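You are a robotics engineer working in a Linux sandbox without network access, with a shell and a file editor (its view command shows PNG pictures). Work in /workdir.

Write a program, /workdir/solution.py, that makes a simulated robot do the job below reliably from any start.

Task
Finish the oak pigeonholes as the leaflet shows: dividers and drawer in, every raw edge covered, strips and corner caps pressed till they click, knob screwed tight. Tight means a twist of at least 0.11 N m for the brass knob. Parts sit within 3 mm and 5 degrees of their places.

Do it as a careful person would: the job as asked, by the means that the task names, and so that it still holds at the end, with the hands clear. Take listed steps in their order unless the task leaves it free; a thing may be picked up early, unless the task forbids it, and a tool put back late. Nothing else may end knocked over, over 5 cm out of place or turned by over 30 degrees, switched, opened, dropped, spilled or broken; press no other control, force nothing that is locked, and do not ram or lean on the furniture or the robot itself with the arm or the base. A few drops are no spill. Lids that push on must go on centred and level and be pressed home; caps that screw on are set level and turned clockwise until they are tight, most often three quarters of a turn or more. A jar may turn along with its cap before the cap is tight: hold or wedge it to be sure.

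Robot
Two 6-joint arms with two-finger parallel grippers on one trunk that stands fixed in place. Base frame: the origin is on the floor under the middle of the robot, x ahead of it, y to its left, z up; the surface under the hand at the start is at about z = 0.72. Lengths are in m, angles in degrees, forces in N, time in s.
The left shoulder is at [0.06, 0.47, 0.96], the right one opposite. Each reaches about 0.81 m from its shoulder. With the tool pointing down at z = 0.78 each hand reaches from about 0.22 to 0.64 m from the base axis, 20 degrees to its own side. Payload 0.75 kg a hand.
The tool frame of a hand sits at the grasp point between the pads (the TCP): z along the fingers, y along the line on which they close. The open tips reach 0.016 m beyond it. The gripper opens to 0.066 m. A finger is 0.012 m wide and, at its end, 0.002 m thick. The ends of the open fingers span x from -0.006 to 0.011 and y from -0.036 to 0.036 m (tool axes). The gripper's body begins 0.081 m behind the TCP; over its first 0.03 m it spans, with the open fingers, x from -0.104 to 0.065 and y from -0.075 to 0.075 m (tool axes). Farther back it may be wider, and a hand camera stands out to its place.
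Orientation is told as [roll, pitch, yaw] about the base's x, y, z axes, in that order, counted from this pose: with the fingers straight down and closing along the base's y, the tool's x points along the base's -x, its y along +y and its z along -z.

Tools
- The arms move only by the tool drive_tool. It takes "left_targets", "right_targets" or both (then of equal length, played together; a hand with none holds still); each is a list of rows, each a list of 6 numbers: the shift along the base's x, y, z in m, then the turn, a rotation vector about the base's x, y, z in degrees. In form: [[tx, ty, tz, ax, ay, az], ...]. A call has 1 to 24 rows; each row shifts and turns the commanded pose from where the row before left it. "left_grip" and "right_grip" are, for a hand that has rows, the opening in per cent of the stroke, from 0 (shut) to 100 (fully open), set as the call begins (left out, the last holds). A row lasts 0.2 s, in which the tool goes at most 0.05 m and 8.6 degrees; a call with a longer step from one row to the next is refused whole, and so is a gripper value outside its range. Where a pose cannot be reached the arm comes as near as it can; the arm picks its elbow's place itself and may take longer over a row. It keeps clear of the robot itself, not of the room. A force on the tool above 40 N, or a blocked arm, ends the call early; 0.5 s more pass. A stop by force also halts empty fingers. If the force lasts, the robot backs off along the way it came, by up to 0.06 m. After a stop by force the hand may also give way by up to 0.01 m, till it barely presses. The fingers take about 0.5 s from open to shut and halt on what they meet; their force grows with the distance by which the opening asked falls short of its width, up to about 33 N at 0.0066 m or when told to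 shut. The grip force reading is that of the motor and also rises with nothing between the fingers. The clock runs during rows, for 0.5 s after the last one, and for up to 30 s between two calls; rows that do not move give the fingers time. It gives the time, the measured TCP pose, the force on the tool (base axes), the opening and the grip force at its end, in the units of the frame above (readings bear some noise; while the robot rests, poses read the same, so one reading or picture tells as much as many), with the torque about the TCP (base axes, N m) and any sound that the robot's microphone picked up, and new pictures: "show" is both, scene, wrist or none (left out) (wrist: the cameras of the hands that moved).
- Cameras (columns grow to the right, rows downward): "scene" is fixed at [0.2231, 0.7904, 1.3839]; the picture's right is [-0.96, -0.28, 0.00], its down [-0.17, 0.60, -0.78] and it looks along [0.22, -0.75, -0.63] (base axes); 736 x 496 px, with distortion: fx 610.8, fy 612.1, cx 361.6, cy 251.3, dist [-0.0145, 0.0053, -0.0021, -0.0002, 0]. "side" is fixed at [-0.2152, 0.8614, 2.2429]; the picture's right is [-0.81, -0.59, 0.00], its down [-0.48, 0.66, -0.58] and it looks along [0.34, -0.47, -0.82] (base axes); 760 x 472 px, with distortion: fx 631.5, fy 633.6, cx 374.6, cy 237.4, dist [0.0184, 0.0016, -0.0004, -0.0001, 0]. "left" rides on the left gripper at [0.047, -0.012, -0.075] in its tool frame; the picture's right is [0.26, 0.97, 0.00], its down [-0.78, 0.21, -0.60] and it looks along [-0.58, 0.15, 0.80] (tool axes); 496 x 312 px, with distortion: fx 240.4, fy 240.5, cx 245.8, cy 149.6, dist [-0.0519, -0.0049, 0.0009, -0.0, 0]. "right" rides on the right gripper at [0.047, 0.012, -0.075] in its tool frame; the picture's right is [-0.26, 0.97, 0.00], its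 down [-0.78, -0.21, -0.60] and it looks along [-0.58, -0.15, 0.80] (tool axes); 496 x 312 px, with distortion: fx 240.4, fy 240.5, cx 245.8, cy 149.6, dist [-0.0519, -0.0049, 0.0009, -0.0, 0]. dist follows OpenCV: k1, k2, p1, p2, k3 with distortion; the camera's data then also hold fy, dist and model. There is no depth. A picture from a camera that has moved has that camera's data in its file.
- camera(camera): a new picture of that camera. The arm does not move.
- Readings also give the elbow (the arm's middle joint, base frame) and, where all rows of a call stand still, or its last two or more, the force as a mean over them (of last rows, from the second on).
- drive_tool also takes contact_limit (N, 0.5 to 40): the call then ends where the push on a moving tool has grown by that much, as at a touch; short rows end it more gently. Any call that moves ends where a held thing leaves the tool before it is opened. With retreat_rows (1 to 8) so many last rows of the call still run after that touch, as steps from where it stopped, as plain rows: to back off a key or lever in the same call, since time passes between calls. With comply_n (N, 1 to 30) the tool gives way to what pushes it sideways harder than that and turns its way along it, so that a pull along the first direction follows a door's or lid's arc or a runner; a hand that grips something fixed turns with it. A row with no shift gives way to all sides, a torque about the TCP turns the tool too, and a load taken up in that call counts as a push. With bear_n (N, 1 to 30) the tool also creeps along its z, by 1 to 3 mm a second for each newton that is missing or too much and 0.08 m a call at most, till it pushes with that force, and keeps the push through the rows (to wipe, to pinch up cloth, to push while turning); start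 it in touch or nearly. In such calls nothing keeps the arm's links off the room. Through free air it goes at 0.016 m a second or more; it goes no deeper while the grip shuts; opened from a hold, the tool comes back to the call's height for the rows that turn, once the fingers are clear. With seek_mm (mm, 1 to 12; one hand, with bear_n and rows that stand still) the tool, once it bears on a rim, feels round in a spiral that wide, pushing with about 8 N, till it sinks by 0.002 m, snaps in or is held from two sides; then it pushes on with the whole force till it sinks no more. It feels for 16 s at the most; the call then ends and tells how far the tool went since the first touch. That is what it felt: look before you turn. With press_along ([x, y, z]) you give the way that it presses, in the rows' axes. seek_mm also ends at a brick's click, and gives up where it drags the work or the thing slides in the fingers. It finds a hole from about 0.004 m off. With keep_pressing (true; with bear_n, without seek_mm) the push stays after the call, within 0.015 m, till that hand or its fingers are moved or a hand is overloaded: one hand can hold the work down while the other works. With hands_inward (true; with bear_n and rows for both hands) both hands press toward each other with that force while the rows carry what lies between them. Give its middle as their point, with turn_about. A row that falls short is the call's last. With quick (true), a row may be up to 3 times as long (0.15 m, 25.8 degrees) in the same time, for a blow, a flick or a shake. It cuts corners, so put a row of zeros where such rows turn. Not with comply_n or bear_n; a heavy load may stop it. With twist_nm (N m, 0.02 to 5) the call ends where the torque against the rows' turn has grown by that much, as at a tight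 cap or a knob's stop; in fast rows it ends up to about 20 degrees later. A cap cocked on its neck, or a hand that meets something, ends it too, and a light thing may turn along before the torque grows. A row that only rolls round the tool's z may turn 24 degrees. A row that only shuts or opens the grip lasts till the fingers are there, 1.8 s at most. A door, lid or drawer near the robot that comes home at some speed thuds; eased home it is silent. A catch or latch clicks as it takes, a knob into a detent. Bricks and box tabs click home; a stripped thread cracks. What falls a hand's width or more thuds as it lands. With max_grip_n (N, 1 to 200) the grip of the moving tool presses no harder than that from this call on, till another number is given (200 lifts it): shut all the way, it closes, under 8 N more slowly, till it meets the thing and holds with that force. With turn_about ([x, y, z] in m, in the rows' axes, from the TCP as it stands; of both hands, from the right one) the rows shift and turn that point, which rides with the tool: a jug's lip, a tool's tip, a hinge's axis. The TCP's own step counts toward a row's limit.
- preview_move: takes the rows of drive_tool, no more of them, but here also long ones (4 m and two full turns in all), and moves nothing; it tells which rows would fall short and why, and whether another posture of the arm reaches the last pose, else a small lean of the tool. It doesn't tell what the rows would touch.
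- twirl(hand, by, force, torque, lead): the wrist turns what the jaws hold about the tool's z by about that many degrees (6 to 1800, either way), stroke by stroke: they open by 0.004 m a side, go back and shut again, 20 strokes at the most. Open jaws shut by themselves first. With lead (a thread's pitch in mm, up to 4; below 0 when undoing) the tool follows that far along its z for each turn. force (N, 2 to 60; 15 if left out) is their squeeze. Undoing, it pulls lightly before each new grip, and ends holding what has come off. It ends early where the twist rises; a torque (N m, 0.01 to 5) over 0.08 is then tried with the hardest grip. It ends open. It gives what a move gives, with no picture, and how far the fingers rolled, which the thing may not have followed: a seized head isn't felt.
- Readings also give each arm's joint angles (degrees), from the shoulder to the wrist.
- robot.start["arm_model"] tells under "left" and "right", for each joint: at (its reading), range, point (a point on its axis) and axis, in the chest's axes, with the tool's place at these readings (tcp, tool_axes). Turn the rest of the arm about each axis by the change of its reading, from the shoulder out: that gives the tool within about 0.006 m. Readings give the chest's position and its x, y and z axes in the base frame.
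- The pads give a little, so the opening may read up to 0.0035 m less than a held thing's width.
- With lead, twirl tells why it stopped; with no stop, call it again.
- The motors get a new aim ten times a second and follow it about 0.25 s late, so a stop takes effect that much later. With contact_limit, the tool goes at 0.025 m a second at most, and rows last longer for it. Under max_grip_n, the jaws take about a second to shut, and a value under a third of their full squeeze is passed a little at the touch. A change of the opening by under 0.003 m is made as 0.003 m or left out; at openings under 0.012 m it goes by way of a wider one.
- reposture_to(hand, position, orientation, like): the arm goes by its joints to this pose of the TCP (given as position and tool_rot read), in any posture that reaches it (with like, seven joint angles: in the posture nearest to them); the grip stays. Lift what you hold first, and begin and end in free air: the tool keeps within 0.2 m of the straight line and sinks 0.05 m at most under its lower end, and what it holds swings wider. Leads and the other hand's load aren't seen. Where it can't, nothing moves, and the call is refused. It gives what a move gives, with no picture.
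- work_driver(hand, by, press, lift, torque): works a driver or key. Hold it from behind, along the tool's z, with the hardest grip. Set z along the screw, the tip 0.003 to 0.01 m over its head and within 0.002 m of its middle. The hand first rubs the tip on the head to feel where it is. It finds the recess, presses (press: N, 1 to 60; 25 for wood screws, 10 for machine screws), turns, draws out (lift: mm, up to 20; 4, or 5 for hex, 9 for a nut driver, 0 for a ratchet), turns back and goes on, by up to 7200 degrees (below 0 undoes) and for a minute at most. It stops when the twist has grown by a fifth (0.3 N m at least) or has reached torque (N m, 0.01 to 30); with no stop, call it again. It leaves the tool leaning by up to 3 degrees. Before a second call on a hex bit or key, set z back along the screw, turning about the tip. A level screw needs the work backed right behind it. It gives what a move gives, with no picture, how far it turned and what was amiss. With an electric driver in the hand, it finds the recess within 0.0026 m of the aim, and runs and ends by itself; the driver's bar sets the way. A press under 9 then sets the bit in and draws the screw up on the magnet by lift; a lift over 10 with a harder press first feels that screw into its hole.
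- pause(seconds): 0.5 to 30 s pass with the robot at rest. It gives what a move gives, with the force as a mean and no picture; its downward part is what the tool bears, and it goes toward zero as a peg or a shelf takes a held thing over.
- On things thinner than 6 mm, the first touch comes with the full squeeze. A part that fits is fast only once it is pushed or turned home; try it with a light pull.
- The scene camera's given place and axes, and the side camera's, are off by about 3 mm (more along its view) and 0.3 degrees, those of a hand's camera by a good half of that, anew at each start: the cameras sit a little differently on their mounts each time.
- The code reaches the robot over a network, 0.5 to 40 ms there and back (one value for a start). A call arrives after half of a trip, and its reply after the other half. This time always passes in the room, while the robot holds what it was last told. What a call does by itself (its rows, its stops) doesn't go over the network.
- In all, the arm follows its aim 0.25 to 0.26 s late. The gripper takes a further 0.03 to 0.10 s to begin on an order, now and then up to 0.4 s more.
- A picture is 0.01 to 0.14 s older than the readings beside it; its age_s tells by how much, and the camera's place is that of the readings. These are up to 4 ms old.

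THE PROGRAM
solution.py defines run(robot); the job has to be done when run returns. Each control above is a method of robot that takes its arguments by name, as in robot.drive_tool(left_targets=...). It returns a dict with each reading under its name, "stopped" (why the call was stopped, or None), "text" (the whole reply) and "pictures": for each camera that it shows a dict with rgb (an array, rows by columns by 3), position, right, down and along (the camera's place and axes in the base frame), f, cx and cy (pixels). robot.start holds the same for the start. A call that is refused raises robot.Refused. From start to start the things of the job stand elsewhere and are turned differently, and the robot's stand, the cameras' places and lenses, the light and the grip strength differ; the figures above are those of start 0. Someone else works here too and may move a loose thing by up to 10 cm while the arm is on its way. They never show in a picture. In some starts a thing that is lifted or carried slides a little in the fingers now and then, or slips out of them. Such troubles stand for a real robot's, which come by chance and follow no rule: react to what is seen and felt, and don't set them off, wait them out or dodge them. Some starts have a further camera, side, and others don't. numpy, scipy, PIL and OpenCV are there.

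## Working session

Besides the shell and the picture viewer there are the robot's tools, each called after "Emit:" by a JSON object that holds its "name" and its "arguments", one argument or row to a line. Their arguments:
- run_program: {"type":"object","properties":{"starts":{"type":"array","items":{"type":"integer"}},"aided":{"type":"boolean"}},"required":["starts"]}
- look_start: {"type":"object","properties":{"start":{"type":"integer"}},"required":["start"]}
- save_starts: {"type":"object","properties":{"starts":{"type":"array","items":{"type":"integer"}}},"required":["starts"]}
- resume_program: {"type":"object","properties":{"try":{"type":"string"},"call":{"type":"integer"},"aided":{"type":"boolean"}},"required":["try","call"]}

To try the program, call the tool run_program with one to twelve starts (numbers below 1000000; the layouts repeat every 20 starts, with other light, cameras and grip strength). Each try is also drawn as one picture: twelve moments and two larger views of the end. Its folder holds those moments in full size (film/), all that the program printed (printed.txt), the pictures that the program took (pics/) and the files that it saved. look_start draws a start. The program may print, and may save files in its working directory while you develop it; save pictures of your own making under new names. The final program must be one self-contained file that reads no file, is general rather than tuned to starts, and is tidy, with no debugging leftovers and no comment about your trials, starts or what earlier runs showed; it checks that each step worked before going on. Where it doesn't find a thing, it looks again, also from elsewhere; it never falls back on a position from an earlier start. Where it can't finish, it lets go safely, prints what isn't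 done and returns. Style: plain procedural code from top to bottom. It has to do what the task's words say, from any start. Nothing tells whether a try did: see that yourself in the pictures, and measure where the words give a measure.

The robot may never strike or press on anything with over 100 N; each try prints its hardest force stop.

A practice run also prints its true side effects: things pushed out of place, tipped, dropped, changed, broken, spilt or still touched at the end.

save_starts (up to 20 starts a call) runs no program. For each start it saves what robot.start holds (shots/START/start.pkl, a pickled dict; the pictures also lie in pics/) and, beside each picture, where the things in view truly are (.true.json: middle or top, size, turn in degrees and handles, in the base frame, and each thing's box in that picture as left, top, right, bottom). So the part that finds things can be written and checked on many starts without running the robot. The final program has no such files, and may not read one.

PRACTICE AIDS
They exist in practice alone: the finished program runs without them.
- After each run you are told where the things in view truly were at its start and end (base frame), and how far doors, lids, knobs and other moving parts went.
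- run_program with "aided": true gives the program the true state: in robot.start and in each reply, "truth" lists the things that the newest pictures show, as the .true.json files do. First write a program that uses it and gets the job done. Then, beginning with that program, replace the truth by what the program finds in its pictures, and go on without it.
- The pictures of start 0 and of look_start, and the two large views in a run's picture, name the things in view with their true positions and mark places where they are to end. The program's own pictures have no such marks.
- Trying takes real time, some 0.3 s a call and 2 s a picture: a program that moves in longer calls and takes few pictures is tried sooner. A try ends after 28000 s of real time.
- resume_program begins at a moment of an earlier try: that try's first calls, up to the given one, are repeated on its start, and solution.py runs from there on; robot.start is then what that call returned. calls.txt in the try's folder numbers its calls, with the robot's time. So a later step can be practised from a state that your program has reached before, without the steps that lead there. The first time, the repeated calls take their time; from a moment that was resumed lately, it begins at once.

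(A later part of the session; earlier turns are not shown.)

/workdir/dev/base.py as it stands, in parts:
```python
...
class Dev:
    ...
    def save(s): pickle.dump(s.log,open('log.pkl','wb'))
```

Emit:
{"name": "run_program", "arguments": {
  "starts": [102,103,104,105,106,107,108,109,110,111,112,113]
}}

```text
start 102: the program ran to its end; ended at 1407 s after 791 calls; force stops 0; side effects: none; picture: runs/043_start102/film.png
truly, at the start (base frame, m): upright divider middle [0.503, 0.375, 0.768], turned -90.0 degrees; upright divider middle [0.503, 0.325, 0.768], turned -90.0 degrees; short divider middle [0.558, 0.275, 0.768], turned 0.0 degrees; short divider middle [0.448, 0.275, 0.768], turned 0.0 degrees; short divider middle [0.558, 0.225, 0.768], turned 0.0 degrees; little drawer middle [0.443, 0.21, 0.784], turned 0.0 degrees; corner cap middle [0.338, 0.375, 0.739], turned -90.0 degrees; corner cap middle [0.338, 0.333, 0.739], turned -90.0 degrees; corner cap middle [0.338, 0.291, 0.739], turned -90.0 degrees; corner cap middle [0.338, 0.249, 0.739], turned -90.0 degrees; long edge strip middle [0.448, -0.22, 0.747], turned 0.0 degrees; medium edge strip middle [0.398, -0.298, 0.747], turned -90.0 degrees; medium edge strip middle [0.398, -0.376, 0.747], turned -90.0 degrees; long edge strip middle [0.448, -0.259, 0.747], turned 0.0 degrees; medium edge strip middle [0.398, -0.337, 0.747], turned -90.0 degrees; medium edge strip middle [0.398, -0.415, 0.747], turned -90.0 degrees
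truly, at the end (base frame, m): upright divider middle [0.453, 0.034, 0.786], turned -90.0 degrees; upright divider middle [0.453, -0.062, 0.786], turned 90.0 degrees; short divider middle [0.421, -0.013, 0.786], turned -90.0 degrees; short divider middle [0.484, 0.081, 0.786], turned -90.0 degrees; short divider middle [0.484, -0.109, 0.786], turned -90.0 degrees; little drawer middle [0.387, -0.014, 0.79], turned -92.0 degrees; corner cap middle [0.554, -0.157, 0.829], turned 91.0 degrees; corner cap middle [0.35, -0.157, 0.829], turned -89.0 degrees; corner cap middle [0.554, 0.128, 0.829], turned 0.0 degrees; corner cap middle [0.35, 0.128, 0.829], turned -180.0 degrees; long edge strip middle [0.35, -0.014, 0.829], turned 90.0 degrees; medium edge strip middle [0.452, 0.128, 0.829], turned -90.0 degrees; medium edge strip middle [0.453, -0.062, 0.829], turned -90.0 degrees; long edge strip middle [0.554, -0.014, 0.829], turned 90.0 degrees; medium edge strip middle [0.453, 0.034, 0.829], turned -90.0 degrees; medium edge strip middle [0.452, -0.157, 0.829], turned -90.0 degrees
The pigeonholes are finished.

start 103: the program ran to its end; ended at 1426 s after 787 calls; force stops 0; side effects: none; picture: runs/043_start103/film.png
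truly, at the start (base frame, m): upright divider middle [0.503, 0.375, 0.768], turned -90.0 degrees; upright divider middle [0.503, 0.325, 0.768], turned -90.0 degrees; short divider middle [0.558, 0.275, 0.768], turned 0.0 degrees; short divider middle [0.448, 0.275, 0.768], turned 0.0 degrees; short divider middle [0.558, 0.225, 0.768], turned 0.0 degrees; little drawer middle [0.443, 0.21, 0.784], turned 0.0 degrees; corner cap middle [0.338, 0.375, 0.739], turned -90.0 degrees; corner cap middle [0.338, 0.333, 0.739], turned -90.0 degrees; corner cap middle [0.338, 0.291, 0.739], turned -90.0 degrees; corner cap middle [0.338, 0.249, 0.739], turned -90.0 degrees; long edge strip middle [0.448, -0.22, 0.747], turned 0.0 degrees; medium edge strip middle [0.398, -0.298, 0.747], turned -90.0 degrees; medium edge strip middle [0.398, -0.376, 0.747], turned -90.0 degrees; long edge strip middle [0.448, -0.259, 0.747], turned 0.0 degrees; medium edge strip middle [0.398, -0.337, 0.747], turned -90.0 degrees; medium edge strip middle [0.398, -0.415, 0.747], turned -90.0 degrees
truly, at the end (base frame, m): upright divider middle [0.453, 0.033, 0.786], turned -90.0 degrees; upright divider middle [0.453, -0.062, 0.786], turned 90.0 degrees; short divider middle [0.422, -0.015, 0.786], turned -90.0 degrees; short divider middle [0.485, 0.081, 0.786], turned -90.0 degrees; short divider middle [0.485, -0.109, 0.786], turned -90.0 degrees; little drawer middle [0.387, -0.015, 0.79], turned -92.0 degrees; corner cap middle [0.555, -0.157, 0.829], turned 90.0 degrees; corner cap middle [0.351, -0.157, 0.829], turned -90.0 degrees; corner cap middle [0.554, 0.128, 0.829], turned -90.0 degrees; corner cap middle [0.35, 0.128, 0.829], turned -180.0 degrees; long edge strip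 middle [0.351, -0.015, 0.829], turned 90.0 degrees; medium edge strip middle [0.452, 0.128, 0.829], turned -90.0 degrees; medium edge strip middle [0.453, -0.062, 0.829], turned -90.0 degrees; long edge strip middle [0.555, -0.014, 0.829], turned 90.0 degrees; medium edge strip middle [0.453, 0.033, 0.829], turned -90.0 degrees; medium edge strip middle [0.453, -0.157, 0.829], turned -90.0 degrees
The pigeonholes are finished.

start 104: the program ran to its end; ended at 2019 s after 1045 calls; force stops 0; side effects: none; picture: runs/043_start104/film.png
truly, at the start (base frame, m): upright divider middle [0.503, 0.375, 0.768], turned -90.0 degrees; upright divider middle [0.503, 0.325, 0.768], turned -90.0 degrees; short divider middle [0.558, 0.275, 0.768], turned 0.0 degrees; short divider middle [0.448, 0.275, 0.768], turned 0.0 degrees; short divider middle [0.558, 0.225, 0.768], turned 0.0 degrees; little drawer middle [0.443, 0.21, 0.784], turned 0.0 degrees; corner cap middle [0.338, 0.375, 0.739], turned -90.0 degrees; corner cap middle [0.338, 0.333, 0.739], turned -90.0 degrees; corner cap middle [0.338, 0.291, 0.739], turned -90.0 degrees; corner cap middle [0.338, 0.249, 0.739], turned -90.0 degrees; long edge strip middle [0.448, -0.22, 0.747], turned 0.0 degrees; medium edge strip middle [0.398, -0.298, 0.747], turned -90.0 degrees; medium edge strip middle [0.398, -0.376, 0.747], turned -90.0 degrees; long edge strip middle [0.448, -0.259, 0.747], turned 0.0 degrees; medium edge strip middle [0.398, -0.337, 0.747], turned -90.0 degrees; medium edge strip middle [0.398, -0.415, 0.747], turned -90.0 degrees
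truly, at the end (base frame, m): upright divider middle [0.454, 0.033, 0.786], turned -90.0 degrees; upright divider middle [0.453, -0.063, 0.786], turned 90.0 degrees; short divider middle [0.422, -0.014, 0.786], turned -90.0 degrees; short divider middle [0.485, 0.08, 0.786], turned -90.0 degrees; short divider middle [0.485, -0.11, 0.786], turned -90.0 degrees; little drawer middle [0.388, -0.014, 0.79], turned -92.0 degrees; corner cap middle [0.555, -0.158, 0.829], turned 90.0 degrees; corner cap middle [0.351, -0.157, 0.829], turned -91.0 degrees; corner cap middle [0.556, 0.127, 0.829], turned -90.0 degrees; corner cap middle [0.352, 0.128, 0.829], turned -180.0 degrees; long edge strip middle [0.351, -0.014, 0.829], turned 90.0 degrees; medium edge strip middle [0.454, 0.128, 0.829], turned -90.0 degrees; medium edge strip middle [0.453, -0.063, 0.829], turned -90.0 degrees; long edge strip middle [0.555, -0.015, 0.829], turned 90.0 degrees; medium edge strip middle [0.454, 0.033, 0.829], turned -90.0 degrees; medium edge strip middle [0.453, -0.157, 0.829], turned -90.0 degrees
Trying anew, as the left wall strip doesn't go in.
Looking for the knob afresh, as the knob slipped out of the left hand.
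Looking for the knob afresh, as the knob slipped out of the right hand.
The pigeonholes are finished.

start 105: the program ran to its end; ended at 1446 s after 801 calls; force stops 0; side effects: none; picture: runs/043_start105/film.png
truly, at the start (base frame, m): upright divider middle [0.503, 0.375, 0.768], turned -90.0 degrees; upright divider middle [0.503, 0.325, 0.768], turned -90.0 degrees; short divider middle [0.558, 0.275, 0.768], turned 0.0 degrees; short divider middle [0.448, 0.275, 0.768], turned 0.0 degrees; short divider middle [0.558, 0.225, 0.768], turned 0.0 degrees; little drawer middle [0.443, 0.21, 0.784], turned 0.0 degrees; corner cap middle [0.338, 0.375, 0.739], turned -90.0 degrees; corner cap middle [0.338, 0.333, 0.739], turned -90.0 degrees; corner cap middle [0.338, 0.291, 0.739], turned -90.0 degrees; corner cap middle [0.338, 0.249, 0.739], turned -90.0 degrees; long edge strip middle [0.448, -0.22, 0.747], turned 0.0 degrees; medium edge strip middle [0.398, -0.298, 0.747], turned -90.0 degrees; medium edge strip middle [0.398, -0.376, 0.747], turned -90.0 degrees; long edge strip middle [0.448, -0.259, 0.747], turned 0.0 degrees; medium edge strip middle [0.398, -0.337, 0.747], turned -90.0 degrees; medium edge strip middle [0.398, -0.415, 0.747], turned -90.0 degrees
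truly, at the end (base frame, m): upright divider middle [0.454, 0.033, 0.786], turned -90.0 degrees; upright divider middle [0.454, -0.062, 0.786], turned 90.0 degrees; short divider middle [0.422, -0.014, 0.786], turned -90.0 degrees; short divider middle [0.485, 0.081, 0.786], turned -90.0 degrees; short divider middle [0.485, -0.109, 0.786], turned -90.0 degrees; little drawer middle [0.388, -0.014, 0.79], turned -91.0 degrees; corner cap middle [0.556, -0.157, 0.829], turned 90.0 degrees; corner cap middle [0.352, -0.157, 0.829], turned -90.0 degrees; corner cap middle [0.555, 0.128, 0.829], turned 1.0 degrees; corner cap middle [0.351, 0.128, 0.829], turned -179.0 degrees; long edge strip middle [0.351, -0.015, 0.829], turned 90.0 degrees; medium edge strip middle [0.453, 0.128, 0.829], turned -90.0 degrees; medium edge strip middle [0.454, -0.062, 0.829], turned -90.0 degrees; long edge strip middle [0.555, -0.014, 0.829], turned 90.0 degrees; medium edge strip middle [0.454, 0.033, 0.829], turned -90.0 degrees; medium edge strip middle [0.454, -0.157, 0.829], turned -90.0 degrees
The pigeonholes are finished.

start 106: the program ran to its end; ended at 1457 s after 818 calls; force stops 0; side effects: none; picture: runs/043_start106/film.png
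truly, at the start (base frame, m): upright divider middle [0.503, 0.375, 0.768], turned -90.0 degrees; upright divider middle [0.503, 0.325, 0.768], turned -90.0 degrees; short divider middle [0.558, 0.275, 0.768], turned 0.0 degrees; short divider middle [0.448, 0.275, 0.768], turned 0.0 degrees; short divider middle [0.558, 0.225, 0.768], turned 0.0 degrees; little drawer middle [0.443, 0.21, 0.784], turned 0.0 degrees; corner cap middle [0.338, 0.375, 0.739], turned -90.0 degrees; corner cap middle [0.338, 0.333, 0.739], turned -90.0 degrees; corner cap middle [0.338, 0.291, 0.739], turned -90.0 degrees; corner cap middle [0.338, 0.249, 0.739], turned -90.0 degrees; long edge strip middle [0.448, -0.22, 0.747], turned 0.0 degrees; medium edge strip middle [0.398, -0.298, 0.747], turned -90.0 degrees; medium edge strip middle [0.398, -0.376, 0.747], turned -90.0 degrees; long edge strip middle [0.448, -0.259, 0.747], turned 0.0 degrees; medium edge strip middle [0.398, -0.337, 0.747], turned -90.0 degrees; medium edge strip middle [0.398, -0.415, 0.747], turned -90.0 degrees
truly, at the end (base frame, m): upright divider middle [0.453, 0.034, 0.786], turned -90.0 degrees; upright divider middle [0.452, -0.062, 0.786], turned 90.0 degrees; short divider middle [0.421, -0.013, 0.786], turned -90.0 degrees; short divider middle [0.484, 0.081, 0.786], turned -90.0 degrees; short divider middle [0.484, -0.109, 0.786], turned -90.0 degrees; little drawer middle [0.387, -0.014, 0.79], turned -92.0 degrees; corner cap middle [0.554, -0.157, 0.83], turned 89.0 degrees; corner cap middle [0.35, -0.157, 0.829], turned -91.0 degrees; corner cap middle [0.554, 0.128, 0.829], turned -90.0 degrees; corner cap middle [0.35, 0.128, 0.829], turned 180.0 degrees; long edge strip middle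 [0.35, -0.014, 0.829], turned 90.0 degrees; medium edge strip middle [0.452, 0.128, 0.829], turned -90.0 degrees; medium edge strip middle [0.452, -0.062, 0.829], turned -90.0 degrees; long edge strip middle [0.554, -0.014, 0.829], turned 90.0 degrees; medium edge strip middle [0.453, 0.034, 0.829], turned -90.0 degrees; medium edge strip middle [0.452, -0.157, 0.829], turned -90.0 degrees
The pigeonholes are finished.

start 107: the program ran to its end; ended at 1448 s after 827 calls; force stops 0; side effects: none; picture: runs/043_start107/film.png
truly, at the start (base frame, m): upright divider middle [0.503, 0.375, 0.768], turned -90.0 degrees; upright divider middle [0.503, 0.325, 0.768], turned -90.0 degrees; short divider middle [0.558, 0.275, 0.768], turned 0.0 degrees; short divider middle [0.448, 0.275, 0.768], turned 0.0 degrees; short divider middle [0.558, 0.225, 0.768], turned 0.0 degrees; little drawer middle [0.443, 0.21, 0.784], turned 0.0 degrees; corner cap middle [0.338, 0.375, 0.739], turned -90.0 degrees; corner cap middle [0.338, 0.333, 0.739], turned -90.0 degrees; corner cap middle [0.338, 0.291, 0.739], turned -90.0 degrees; corner cap middle [0.338, 0.249, 0.739], turned -90.0 degrees; long edge strip middle [0.448, -0.22, 0.747], turned 0.0 degrees; medium edge strip middle [0.398, -0.298, 0.747], turned -90.0 degrees; medium edge strip middle [0.398, -0.376, 0.747], turned -90.0 degrees; long edge strip middle [0.448, -0.259, 0.747], turned 0.0 degrees; medium edge strip middle [0.398, -0.337, 0.747], turned -90.0 degrees; medium edge strip middle [0.398, -0.415, 0.747], turned -90.0 degrees
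truly, at the end (base frame, m): upright divider middle [0.453, 0.034, 0.786], turned -90.0 degrees; upright divider middle [0.453, -0.062, 0.786], turned 90.0 degrees; short divider middle [0.421, -0.014, 0.786], turned -90.0 degrees; short divider middle [0.484, 0.081, 0.786], turned -90.0 degrees; short divider middle [0.484, -0.109, 0.786], turned -90.0 degrees; little drawer middle [0.387, -0.014, 0.79], turned -92.0 degrees; corner cap middle [0.554, -0.157, 0.829], turned 90.0 degrees; corner cap middle [0.35, -0.157, 0.829], turned -90.0 degrees; corner cap middle [0.555, 0.128, 0.829], turned -91.0 degrees; corner cap middle [0.351, 0.128, 0.829], turned -180.0 degrees; long edge strip middle [0.35, -0.014, 0.829], turned 90.0 degrees; medium edge strip middle [0.453, 0.128, 0.829], turned -90.0 degrees; medium edge strip middle [0.453, -0.062, 0.829], turned -90.0 degrees; long edge strip middle [0.554, -0.014, 0.829], turned 90.0 degrees; medium edge strip middle [0.453, 0.034, 0.829], turned -90.0 degrees; medium edge strip middle [0.452, -0.157, 0.829], turned -90.0 degrees
The pigeonholes are finished.

start 108: the program ran to its end; ended at 1508 s after 831 calls; force stops 0; side effects: none; picture: runs/043_start108/film.png
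truly, at the start (base frame, m): upright divider middle [0.503, 0.375, 0.768], turned -90.0 degrees; upright divider middle [0.503, 0.325, 0.768], turned -90.0 degrees; short divider middle [0.558, 0.275, 0.768], turned 0.0 degrees; short divider middle [0.448, 0.275, 0.768], turned 0.0 degrees; short divider middle [0.558, 0.225, 0.768], turned 0.0 degrees; little drawer middle [0.443, 0.21, 0.784], turned 0.0 degrees; corner cap middle [0.338, 0.375, 0.739], turned -90.0 degrees; corner cap middle [0.338, 0.333, 0.739], turned -90.0 degrees; corner cap middle [0.338, 0.291, 0.739], turned -90.0 degrees; corner cap middle [0.338, 0.249, 0.739], turned -90.0 degrees; long edge strip middle [0.448, -0.22, 0.747], turned 0.0 degrees; medium edge strip middle [0.398, -0.298, 0.747], turned -90.0 degrees; medium edge strip middle [0.398, -0.376, 0.747], turned -90.0 degrees; long edge strip middle [0.448, -0.259, 0.747], turned 0.0 degrees; medium edge strip middle [0.398, -0.337, 0.747], turned -90.0 degrees; medium edge strip middle [0.398, -0.415, 0.747], turned -90.0 degrees
truly, at the end (base frame, m): upright divider middle [0.453, 0.034, 0.786], turned -90.0 degrees; upright divider middle [0.453, -0.062, 0.786], turned 90.0 degrees; short divider middle [0.422, -0.014, 0.786], turned -90.0 degrees; short divider middle [0.485, 0.081, 0.786], turned -90.0 degrees; short divider middle [0.485, -0.109, 0.786], turned -90.0 degrees; little drawer middle [0.387, -0.014, 0.79], turned -92.0 degrees; corner cap middle [0.555, -0.157, 0.829], turned 90.0 degrees; corner cap middle [0.351, -0.157, 0.829], turned -90.0 degrees; corner cap middle [0.555, 0.128, 0.829], turned -89.0 degrees; corner cap middle [0.351, 0.128, 0.829], turned -180.0 degrees; long edge strip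 middle [0.351, -0.014, 0.829], turned 90.0 degrees; medium edge strip middle [0.453, 0.128, 0.829], turned -90.0 degrees; medium edge strip middle [0.453, -0.062, 0.829], turned -90.0 degrees; long edge strip middle [0.555, -0.014, 0.829], turned 90.0 degrees; medium edge strip middle [0.453, 0.034, 0.829], turned -90.0 degrees; medium edge strip middle [0.453, -0.157, 0.829], turned -90.0 degrees
The pigeonholes are finished.

start 109: the program ran to its end; ended at 1462 s after 822 calls; force stops 0; side effects: none; picture: runs/043_start109/film.png
truly, at the start (base frame, m): upright divider middle [0.503, 0.375, 0.768], turned -90.0 degrees; upright divider middle [0.503, 0.325, 0.768], turned -90.0 degrees; short divider middle [0.558, 0.275, 0.768], turned 0.0 degrees; short divider middle [0.448, 0.275, 0.768], turned 0.0 degrees; short divider middle [0.558, 0.225, 0.768], turned 0.0 degrees; little drawer middle [0.443, 0.21, 0.784], turned 0.0 degrees; corner cap middle [0.338, 0.375, 0.739], turned -90.0 degrees; corner cap middle [0.338, 0.333, 0.739], turned -90.0 degrees; corner cap middle [0.338, 0.291, 0.739], turned -90.0 degrees; corner cap middle [0.338, 0.249, 0.739], turned -90.0 degrees; long edge strip middle [0.448, -0.22, 0.747], turned 0.0 degrees; medium edge strip middle [0.398, -0.298, 0.747], turned -90.0 degrees; medium edge strip middle [0.398, -0.376, 0.747], turned -90.0 degrees; long edge strip middle [0.448, -0.259, 0.747], turned 0.0 degrees; medium edge strip middle [0.398, -0.337, 0.747], turned -90.0 degrees; medium edge strip middle [0.398, -0.415, 0.747], turned -90.0 degrees
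truly, at the end (base frame, m): upright divider middle [0.453, 0.033, 0.786], turned -90.0 degrees; upright divider middle [0.453, -0.063, 0.786], turned 90.0 degrees; short divider middle [0.422, -0.014, 0.786], turned -90.0 degrees; short divider middle [0.484, 0.08, 0.786], turned -90.0 degrees; short divider middle [0.485, -0.11, 0.786], turned -90.0 degrees; little drawer middle [0.387, -0.014, 0.79], turned -91.0 degrees; corner cap middle [0.554, -0.157, 0.83], turned 90.0 degrees; corner cap middle [0.351, -0.157, 0.829], turned -91.0 degrees; corner cap middle [0.554, 0.128, 0.829], turned -90.0 degrees; corner cap middle [0.35, 0.128, 0.829], turned -180.0 degrees; long edge strip middle [0.351, -0.015, 0.829], turned 90.0 degrees; medium edge strip middle [0.452, 0.128, 0.829], turned -90.0 degrees; medium edge strip middle [0.453, -0.063, 0.829], turned -90.0 degrees; long edge strip middle [0.555, -0.015, 0.829], turned 90.0 degrees; medium edge strip middle [0.453, 0.033, 0.829], turned -90.0 degrees; medium edge strip middle [0.453, -0.157, 0.829], turned -90.0 degrees
The pigeonholes are finished.

start 110: the program ran to its end; ended at 1434 s after 820 calls; force stops 0; side effects: none; picture: runs/043_start110/film.png
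truly, at the start (base frame, m): upright divider middle [0.503, 0.375, 0.768], turned -90.0 degrees; upright divider middle [0.503, 0.325, 0.768], turned -90.0 degrees; short divider middle [0.558, 0.275, 0.768], turned 0.0 degrees; short divider middle [0.448, 0.275, 0.768], turned 0.0 degrees; short divider middle [0.558, 0.225, 0.768], turned 0.0 degrees; little drawer middle [0.443, 0.21, 0.784], turned 0.0 degrees; corner cap middle [0.338, 0.375, 0.739], turned -90.0 degrees; corner cap middle [0.338, 0.333, 0.739], turned -90.0 degrees; corner cap middle [0.338, 0.291, 0.739], turned -90.0 degrees; corner cap middle [0.338, 0.249, 0.739], turned -90.0 degrees; long edge strip middle [0.448, -0.22, 0.747], turned 0.0 degrees; medium edge strip middle [0.398, -0.298, 0.747], turned -90.0 degrees; medium edge strip middle [0.398, -0.376, 0.747], turned -90.0 degrees; long edge strip middle [0.448, -0.259, 0.747], turned 0.0 degrees; medium edge strip middle [0.398, -0.337, 0.747], turned -90.0 degrees; medium edge strip middle [0.398, -0.415, 0.747], turned -90.0 degrees
truly, at the end (base frame, m): upright divider middle [0.454, 0.033, 0.786], turned -90.0 degrees; upright divider middle [0.453, -0.062, 0.786], turned 90.0 degrees; short divider middle [0.422, -0.014, 0.786], turned -90.0 degrees; short divider middle [0.485, 0.08, 0.786], turned -90.0 degrees; short divider middle [0.485, -0.11, 0.786], turned -90.0 degrees; little drawer middle [0.387, -0.014, 0.79], turned -92.0 degrees; corner cap middle [0.555, -0.157, 0.83], turned 89.0 degrees; corner cap middle [0.351, -0.157, 0.829], turned -91.0 degrees; corner cap middle [0.555, 0.128, 0.829], turned -90.0 degrees; corner cap middle [0.351, 0.128, 0.829], turned -180.0 degrees; long edge strip middle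 [0.351, -0.014, 0.829], turned 90.0 degrees; medium edge strip middle [0.453, 0.128, 0.829], turned -90.0 degrees; medium edge strip middle [0.453, -0.062, 0.829], turned -90.0 degrees; long edge strip middle [0.555, -0.015, 0.829], turned 90.0 degrees; medium edge strip middle [0.454, 0.033, 0.829], turned -90.0 degrees; medium edge strip middle [0.453, -0.157, 0.829], turned -90.0 degrees
The pigeonholes are finished.

start 111: the program ran to its end; ended at 1381 s after 782 calls; force stops 0; side effects: none; picture: runs/043_start111/film.png
truly, at the start (base frame, m): upright divider middle [0.503, 0.375, 0.768], turned -90.0 degrees; upright divider middle [0.503, 0.325, 0.768], turned -90.0 degrees; short divider middle [0.558, 0.275, 0.768], turned 0.0 degrees; short divider middle [0.448, 0.275, 0.768], turned 0.0 degrees; short divider middle [0.558, 0.225, 0.768], turned 0.0 degrees; little drawer middle [0.443, 0.21, 0.784], turned 0.0 degrees; corner cap middle [0.338, 0.375, 0.739], turned -90.0 degrees; corner cap middle [0.338, 0.333, 0.739], turned -90.0 degrees; corner cap middle [0.338, 0.291, 0.739], turned -90.0 degrees; corner cap middle [0.338, 0.249, 0.739], turned -90.0 degrees; long edge strip middle [0.448, -0.22, 0.747], turned 0.0 degrees; medium edge strip middle [0.398, -0.298, 0.747], turned -90.0 degrees; medium edge strip middle [0.398, -0.376, 0.747], turned -90.0 degrees; long edge strip middle [0.448, -0.259, 0.747], turned 0.0 degrees; medium edge strip middle [0.398, -0.337, 0.747], turned -90.0 degrees; medium edge strip middle [0.398, -0.415, 0.747], turned -90.0 degrees
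truly, at the end (base frame, m): upright divider middle [0.454, 0.033, 0.786], turned -90.0 degrees; upright divider middle [0.454, -0.063, 0.786], turned 90.0 degrees; short divider middle [0.422, -0.015, 0.786], turned -90.0 degrees; short divider middle [0.485, 0.08, 0.786], turned -90.0 degrees; short divider middle [0.485, -0.11, 0.786], turned -90.0 degrees; little drawer middle [0.388, -0.015, 0.79], turned -92.0 degrees; corner cap middle [0.555, -0.157, 0.829], turned 90.0 degrees; corner cap middle [0.352, -0.158, 0.829], turned -90.0 degrees; corner cap middle [0.555, 0.128, 0.829], turned -90.0 degrees; corner cap middle [0.351, 0.127, 0.829], turned -180.0 degrees; long edge strip middle [0.351, -0.015, 0.829], turned 90.0 degrees; medium edge strip middle [0.453, 0.127, 0.829], turned -90.0 degrees; medium edge strip middle [0.454, -0.063, 0.829], turned -90.0 degrees; long edge strip middle [0.555, -0.015, 0.829], turned 90.0 degrees; medium edge strip middle [0.454, 0.033, 0.829], turned -90.0 degrees; medium edge strip middle [0.454, -0.158, 0.829], turned -90.0 degrees
The pigeonholes are finished.

start 112: the program ran to its end; ended at 1471 s after 833 calls; force stops 0; side effects: none; picture: runs/043_start112/film.png
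truly, at the start (base frame, m): upright divider middle [0.503, 0.375, 0.768], turned -90.0 degrees; upright divider middle [0.503, 0.325, 0.768], turned -90.0 degrees; short divider middle [0.558, 0.275, 0.768], turned 0.0 degrees; short divider middle [0.448, 0.275, 0.768], turned 0.0 degrees; short divider middle [0.558, 0.225, 0.768], turned 0.0 degrees; little drawer middle [0.443, 0.21, 0.784], turned 0.0 degrees; corner cap middle [0.338, 0.375, 0.739], turned -90.0 degrees; corner cap middle [0.338, 0.333, 0.739], turned -90.0 degrees; corner cap middle [0.338, 0.291, 0.739], turned -90.0 degrees; corner cap middle [0.338, 0.249, 0.739], turned -90.0 degrees; long edge strip middle [0.448, -0.22, 0.747], turned 0.0 degrees; medium edge strip middle [0.398, -0.298, 0.747], turned -90.0 degrees; medium edge strip middle [0.398, -0.376, 0.747], turned -90.0 degrees; long edge strip middle [0.448, -0.259, 0.747], turned 0.0 degrees; medium edge strip middle [0.398, -0.337, 0.747], turned -90.0 degrees; medium edge strip middle [0.398, -0.415, 0.747], turned -90.0 degrees
truly, at the end (base frame, m): upright divider middle [0.454, 0.034, 0.786], turned -90.0 degrees; upright divider middle [0.454, -0.062, 0.786], turned 90.0 degrees; short divider middle [0.423, -0.014, 0.786], turned -90.0 degrees; short divider middle [0.486, 0.081, 0.786], turned -90.0 degrees; short divider middle [0.486, -0.109, 0.786], turned -90.0 degrees; little drawer middle [0.388, -0.014, 0.79], turned -92.0 degrees; corner cap middle [0.556, -0.157, 0.829], turned 90.0 degrees; corner cap middle [0.352, -0.157, 0.829], turned -91.0 degrees; corner cap middle [0.556, 0.128, 0.829], turned -90.0 degrees; corner cap middle [0.352, 0.128, 0.829], turned 180.0 degrees; long edge strip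 middle [0.352, -0.014, 0.829], turned 90.0 degrees; medium edge strip middle [0.454, 0.128, 0.829], turned -90.0 degrees; medium edge strip middle [0.454, -0.062, 0.829], turned -90.0 degrees; long edge strip middle [0.556, -0.014, 0.829], turned 90.0 degrees; medium edge strip middle [0.454, 0.034, 0.829], turned -90.0 degrees; medium edge strip middle [0.454, -0.157, 0.829], turned -90.0 degrees
The pigeonholes are finished.

start 113: the program ran to its end; ended at 1449 s after 820 calls; force stops 0; side effects: none; picture: runs/043_start113/film.png
truly, at the start (base frame, m): upright divider middle [0.503, 0.375, 0.768], turned -90.0 degrees; upright divider middle [0.503, 0.325, 0.768], turned -90.0 degrees; short divider middle [0.558, 0.275, 0.768], turned 0.0 degrees; short divider middle [0.448, 0.275, 0.768], turned 0.0 degrees; short divider middle [0.558, 0.225, 0.768], turned 0.0 degrees; little drawer middle [0.443, 0.21, 0.784], turned 0.0 degrees; corner cap middle [0.338, 0.375, 0.739], turned -90.0 degrees; corner cap middle [0.338, 0.333, 0.739], turned -90.0 degrees; corner cap middle [0.338, 0.291, 0.739], turned -90.0 degrees; corner cap middle [0.338, 0.249, 0.739], turned -90.0 degrees; long edge strip middle [0.448, -0.22, 0.747], turned 0.0 degrees; medium edge strip middle [0.398, -0.298, 0.747], turned -90.0 degrees; medium edge strip middle [0.398, -0.376, 0.747], turned -90.0 degrees; long edge strip middle [0.448, -0.259, 0.747], turned 0.0 degrees; medium edge strip middle [0.398, -0.337, 0.747], turned -90.0 degrees; medium edge strip middle [0.398, -0.415, 0.747], turned -90.0 degrees
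truly, at the end (base frame, m): upright divider middle [0.454, 0.034, 0.786], turned -90.0 degrees; upright divider middle [0.454, -0.062, 0.786], turned 90.0 degrees; short divider middle [0.422, -0.014, 0.786], turned -90.0 degrees; short divider middle [0.485, 0.081, 0.786], turned -90.0 degrees; short divider middle [0.485, -0.109, 0.786], turned -90.0 degrees; little drawer middle [0.388, -0.015, 0.79], turned -92.0 degrees; corner cap middle [0.555, -0.157, 0.829], turned 89.0 degrees; corner cap middle [0.351, -0.157, 0.829], turned -90.0 degrees; corner cap middle [0.556, 0.128, 0.829], turned -90.0 degrees; corner cap middle [0.352, 0.128, 0.829], turned -180.0 degrees; long edge strip middle [0.352, -0.014, 0.829], turned 90.0 degrees; medium edge strip middle [0.454, 0.128, 0.829], turned -90.0 degrees; medium edge strip middle [0.454, -0.062, 0.829], turned -90.0 degrees; long edge strip middle [0.556, -0.014, 0.829], turned 90.0 degrees; medium edge strip middle [0.454, 0.034, 0.829], turned -90.0 degrees; medium edge strip middle [0.453, -0.157, 0.829], turned -90.0 degrees
The pigeonholes are finished.
```

```bash
cd /workdir; for d in runs/043_start*; do echo "$d snaps $(grep -o 'snap' $d/calls.txt | wc -l) pops $(grep -o 'pop' $d/calls.txt | wc -l) thuds $(grep -o 'thud' $d/calls.txt | wc -l) other: $(grep -oE 'crack|scrap' $d/calls.txt | wc -l) | $(grep -E ' nip ' $d/log.txt | tail -4 | awk '{printf "%s/%s ", $3,$4}') | $(grep 'knob turned' $d/log.txt | awk '{s+=$4} END {print s, NR}') BAD $(grep -c BAD $d/log.txt)"; done; ls runs/043_start102; ls runs/043_start102/film; tail -3 runs/043_start102/calls.txt
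```

```text
runs/043_start102 snaps 0 pops 0 thuds 0 other: 0 | 0.51/0.14 1.51/0.28  | 2160.11 13 BAD 6
runs/043_start103 snaps 0 pops 0 thuds 0 other: 0 | -87.76/0.06 -87.12/0.3  | 2214.36 14 BAD 1
runs/043_start104 snaps 0 pops 0 thuds 0 other: 0 | -15.1/0.09 -14.29/0.25 -13.68/0.31  | 2142.4 13 BAD 13
runs/043_start105 snaps 0 pops 0 thuds 0 other: 0 | 4.9/0.24 6.03/0.2 6.8/0.25 7.93/0.34  | 2162.81 13 BAD 2
runs/043_start106 snaps 0 pops 0 thuds 0 other: 0 | 14.27/0.08 14.56/0.48  | 2171.54 13 BAD 7
runs/043_start107 snaps 0 pops 0 thuds 0 other: 0 | 0.8/0.12 1.87/0.26  | 2159.63 13 BAD 2
runs/043_start108 snaps 0 pops 0 thuds 0 other: 0 | -84.91/0.06 -84.29/0.36  | 2215.4 14 BAD 2
runs/043_start109 snaps 0 pops 0 thuds 0 other: 0 | 3.77/0.16 4.47/0.28  | 2161.25 13 BAD 1
runs/043_start110 snaps 0 pops 0 thuds 0 other: 0 | 4.01/0.12 4.67/0.28  | 2161.15 13 BAD 5
runs/043_start111 snaps 0 pops 0 thuds 0 other: 0 | 1.5/0.18 2.64/0.29  | 2161.9 13 BAD 5
runs/043_start112 snaps 0 pops 0 thuds 0 other: 0 | -87.18/0.16 -86.56/0.37  | 2214.87 14 BAD 3
runs/043_start113 snaps 0 pops 0 thuds 0 other: 0 | -88.43/0.06 -87.96/0.15 -87.23/0.29  | 2216.09 14 BAD 2
calls.txt
film
film.png
log.txt
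pics
printed.txt
replies.pkl
solution.py
states.pkl
00_0s.png
01_52s.png
02_88s.png
03_146s.png
04_226s.png
05_353s.png
06_489s.png
07_671s.png
08_828s.png
09_1022s.png
10_1198s.png
11_1407s.png
789 1402.4 s drive_tool
790 1403.9 s drive_tool
791 1407.1 s drive_tool
```

View /workdir/runs/043_start104/film.png

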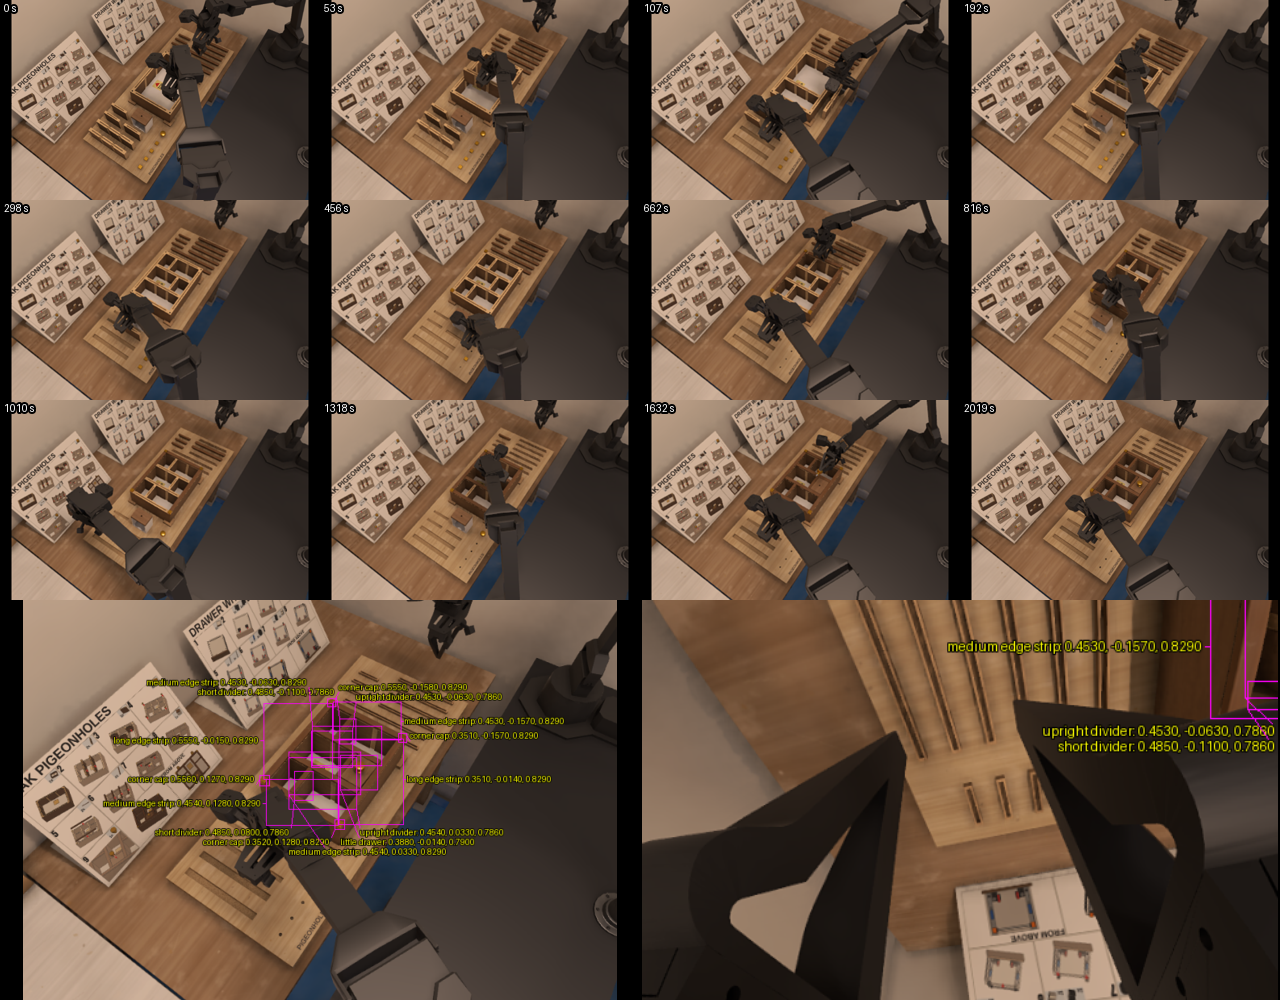

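```bash
cd /workdir; for d in runs/043_start*; do echo "$d snaps $(grep '\*\*\*' $d/log.txt | grep -o 'snap' | wc -l) pops $(grep '\*\*\*' $d/log.txt| grep -o 'pop' | wc -l) thuds $(grep '\*\*\*' $d/log.txt| grep -o 'thud' | wc -l) slid $(grep -c SLID $d/log.txt)"; done; cat runs/043_start*/log.txt | grep '\*\*\*' | sed 's/^[0-9]* //; s/[0-9.]\+/N/g' | cut -c1-170 | sort | uniq -c | sort -rn | head -20
python3 - <<'E'
import glob
from PIL import Image
ims=[]
for d in sorted(glob.glob('runs/043_start*')):
    im=Image.open(sorted(glob.glob(d+'/film/*'))[-1]); ims.append(im)
print(ims[0].size,[i.size for i in ims])
W=Image.new('RGB',(4*400,3*400))
for k,im in enumerate(ims):
    w,h=im.size
    W.paste(im.crop((int(w*.36),int(h*.2),int(w*.36)+int(h*.48),int(h*.68))).resize((400,400),Image.LANCZOS),(k%4*400,k//4*400))
W.save('tmp/m.png')
E
```

```text
runs/043_start102 snaps 13 pops 0 thuds 0 slid 0
runs/043_start103 snaps 13 pops 0 thuds 0 slid 0
runs/043_start104 snaps 13 pops 0 thuds 0 slid 1
runs/043_start105 snaps 13 pops 0 thuds 0 slid 1
runs/043_start106 snaps 13 pops 0 thuds 0 slid 2
runs/043_start107 snaps 13 pops 0 thuds 0 slid 4
runs/043_start108 snaps 13 pops 0 thuds 0 slid 2
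runs/043_start109 snaps 13 pops 0 thuds 0 slid 0
runs/043_start110 snaps 13 pops 0 thuds 0 slid 1
runs/043_start111 snaps 13 pops 0 thuds 0 slid 3
runs/043_start112 snaps 14 pops 1 thuds 0 slid 2
runs/043_start113 snaps 13 pops 0 thuds 0 slid 1
    157 *** drive_tool ['heard: snap']
     12 *** drive_tool ['stopped in row N (right hand): the torque grew by the amount asked; the commanded pose is now the measured one']
      1 *** drive_tool ['stopped in row N (right hand): the held thing left the tool; the commanded pose is now the measured one']
      1 *** drive_tool ['stopped in row N (left hand): the held thing left the tool; the commanded pose is now the measured one']
      1 *** drive_tool ['heard: pop']
(640, 400) [(640, 400), (640, 400), (640, 400), (640, 400), (640, 400), (640, 400), (640, 400), (640, 400), (640, 400), (640, 400), (640, 400), (640, 400)]
```

View /workdir/tmp/m.png

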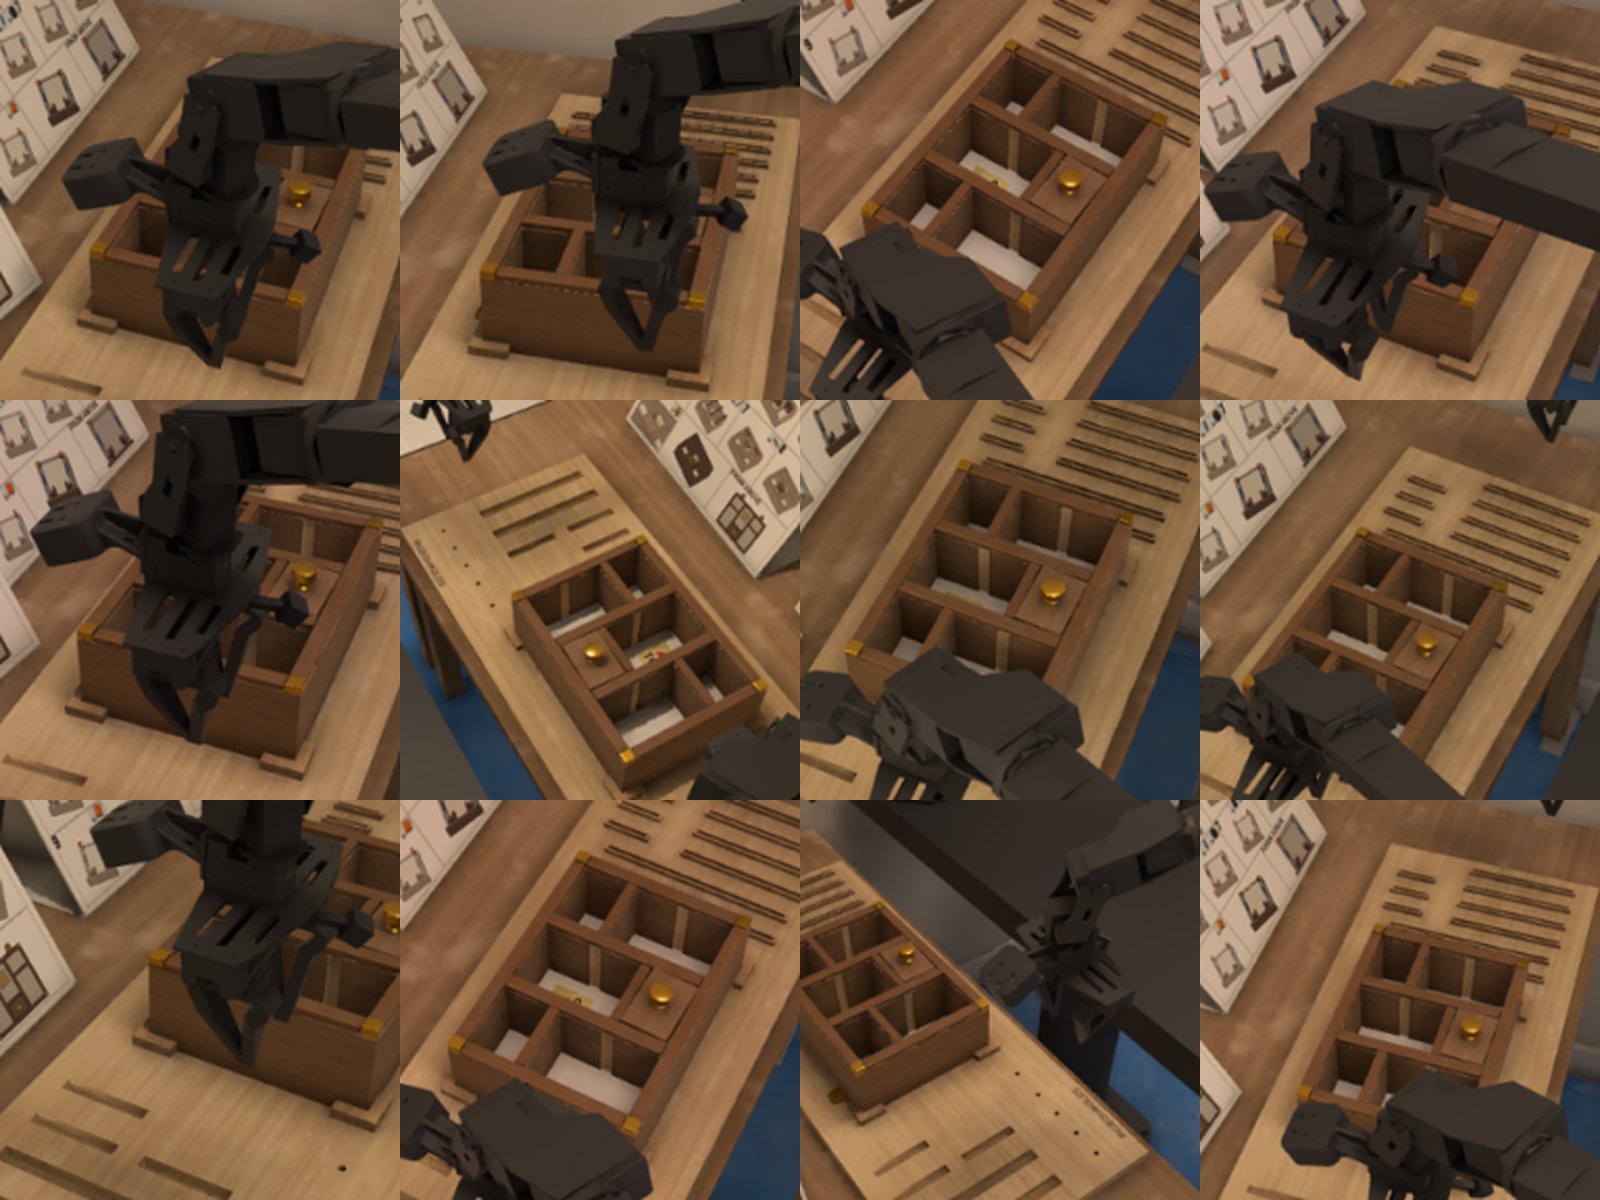

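```bash
cd /workdir; python3 - <<'E'
import glob
from PIL import Image
W=Image.new('RGB',(1600,900))
for k,(s,box) in enumerate(((103,(200,150,360,270)),(112,(200,150,360,270)))):
    fs=sorted(glob.glob(f'runs/043_start{s}/film/*'))
    for j,f in enumerate((fs[0],fs[-1])):
        W.paste(Image.open(f).crop(box).resize((400,300),Image.LANCZOS),((2*k+j)*400,0))
im=Image.open('runs/043_start107/pics/'+sorted(p for p in __import__('os').listdir('runs/043_start107/pics') if 'scene' in p and p.endswith('png'))[0]) if glob.glob('runs/043_start107/pics/*scene*') else Image.open('start0/pics/000_scene.png')
W.paste(im.resize((900,600),Image.LANCZOS),(0,300))
W.save('tmp/m.png')
E
ls pics tmp/*.png | head -60
```

```text
tmp/l1.png
tmp/l2.png
tmp/m.png
tmp/m0.png
tmp/m1.png
tmp/m12.png
tmp/m16.png
tmp/m2.png
tmp/m3.png
tmp/m4.png
tmp/m8.png
tmp/r.png
tmp/z.png

pics:
```

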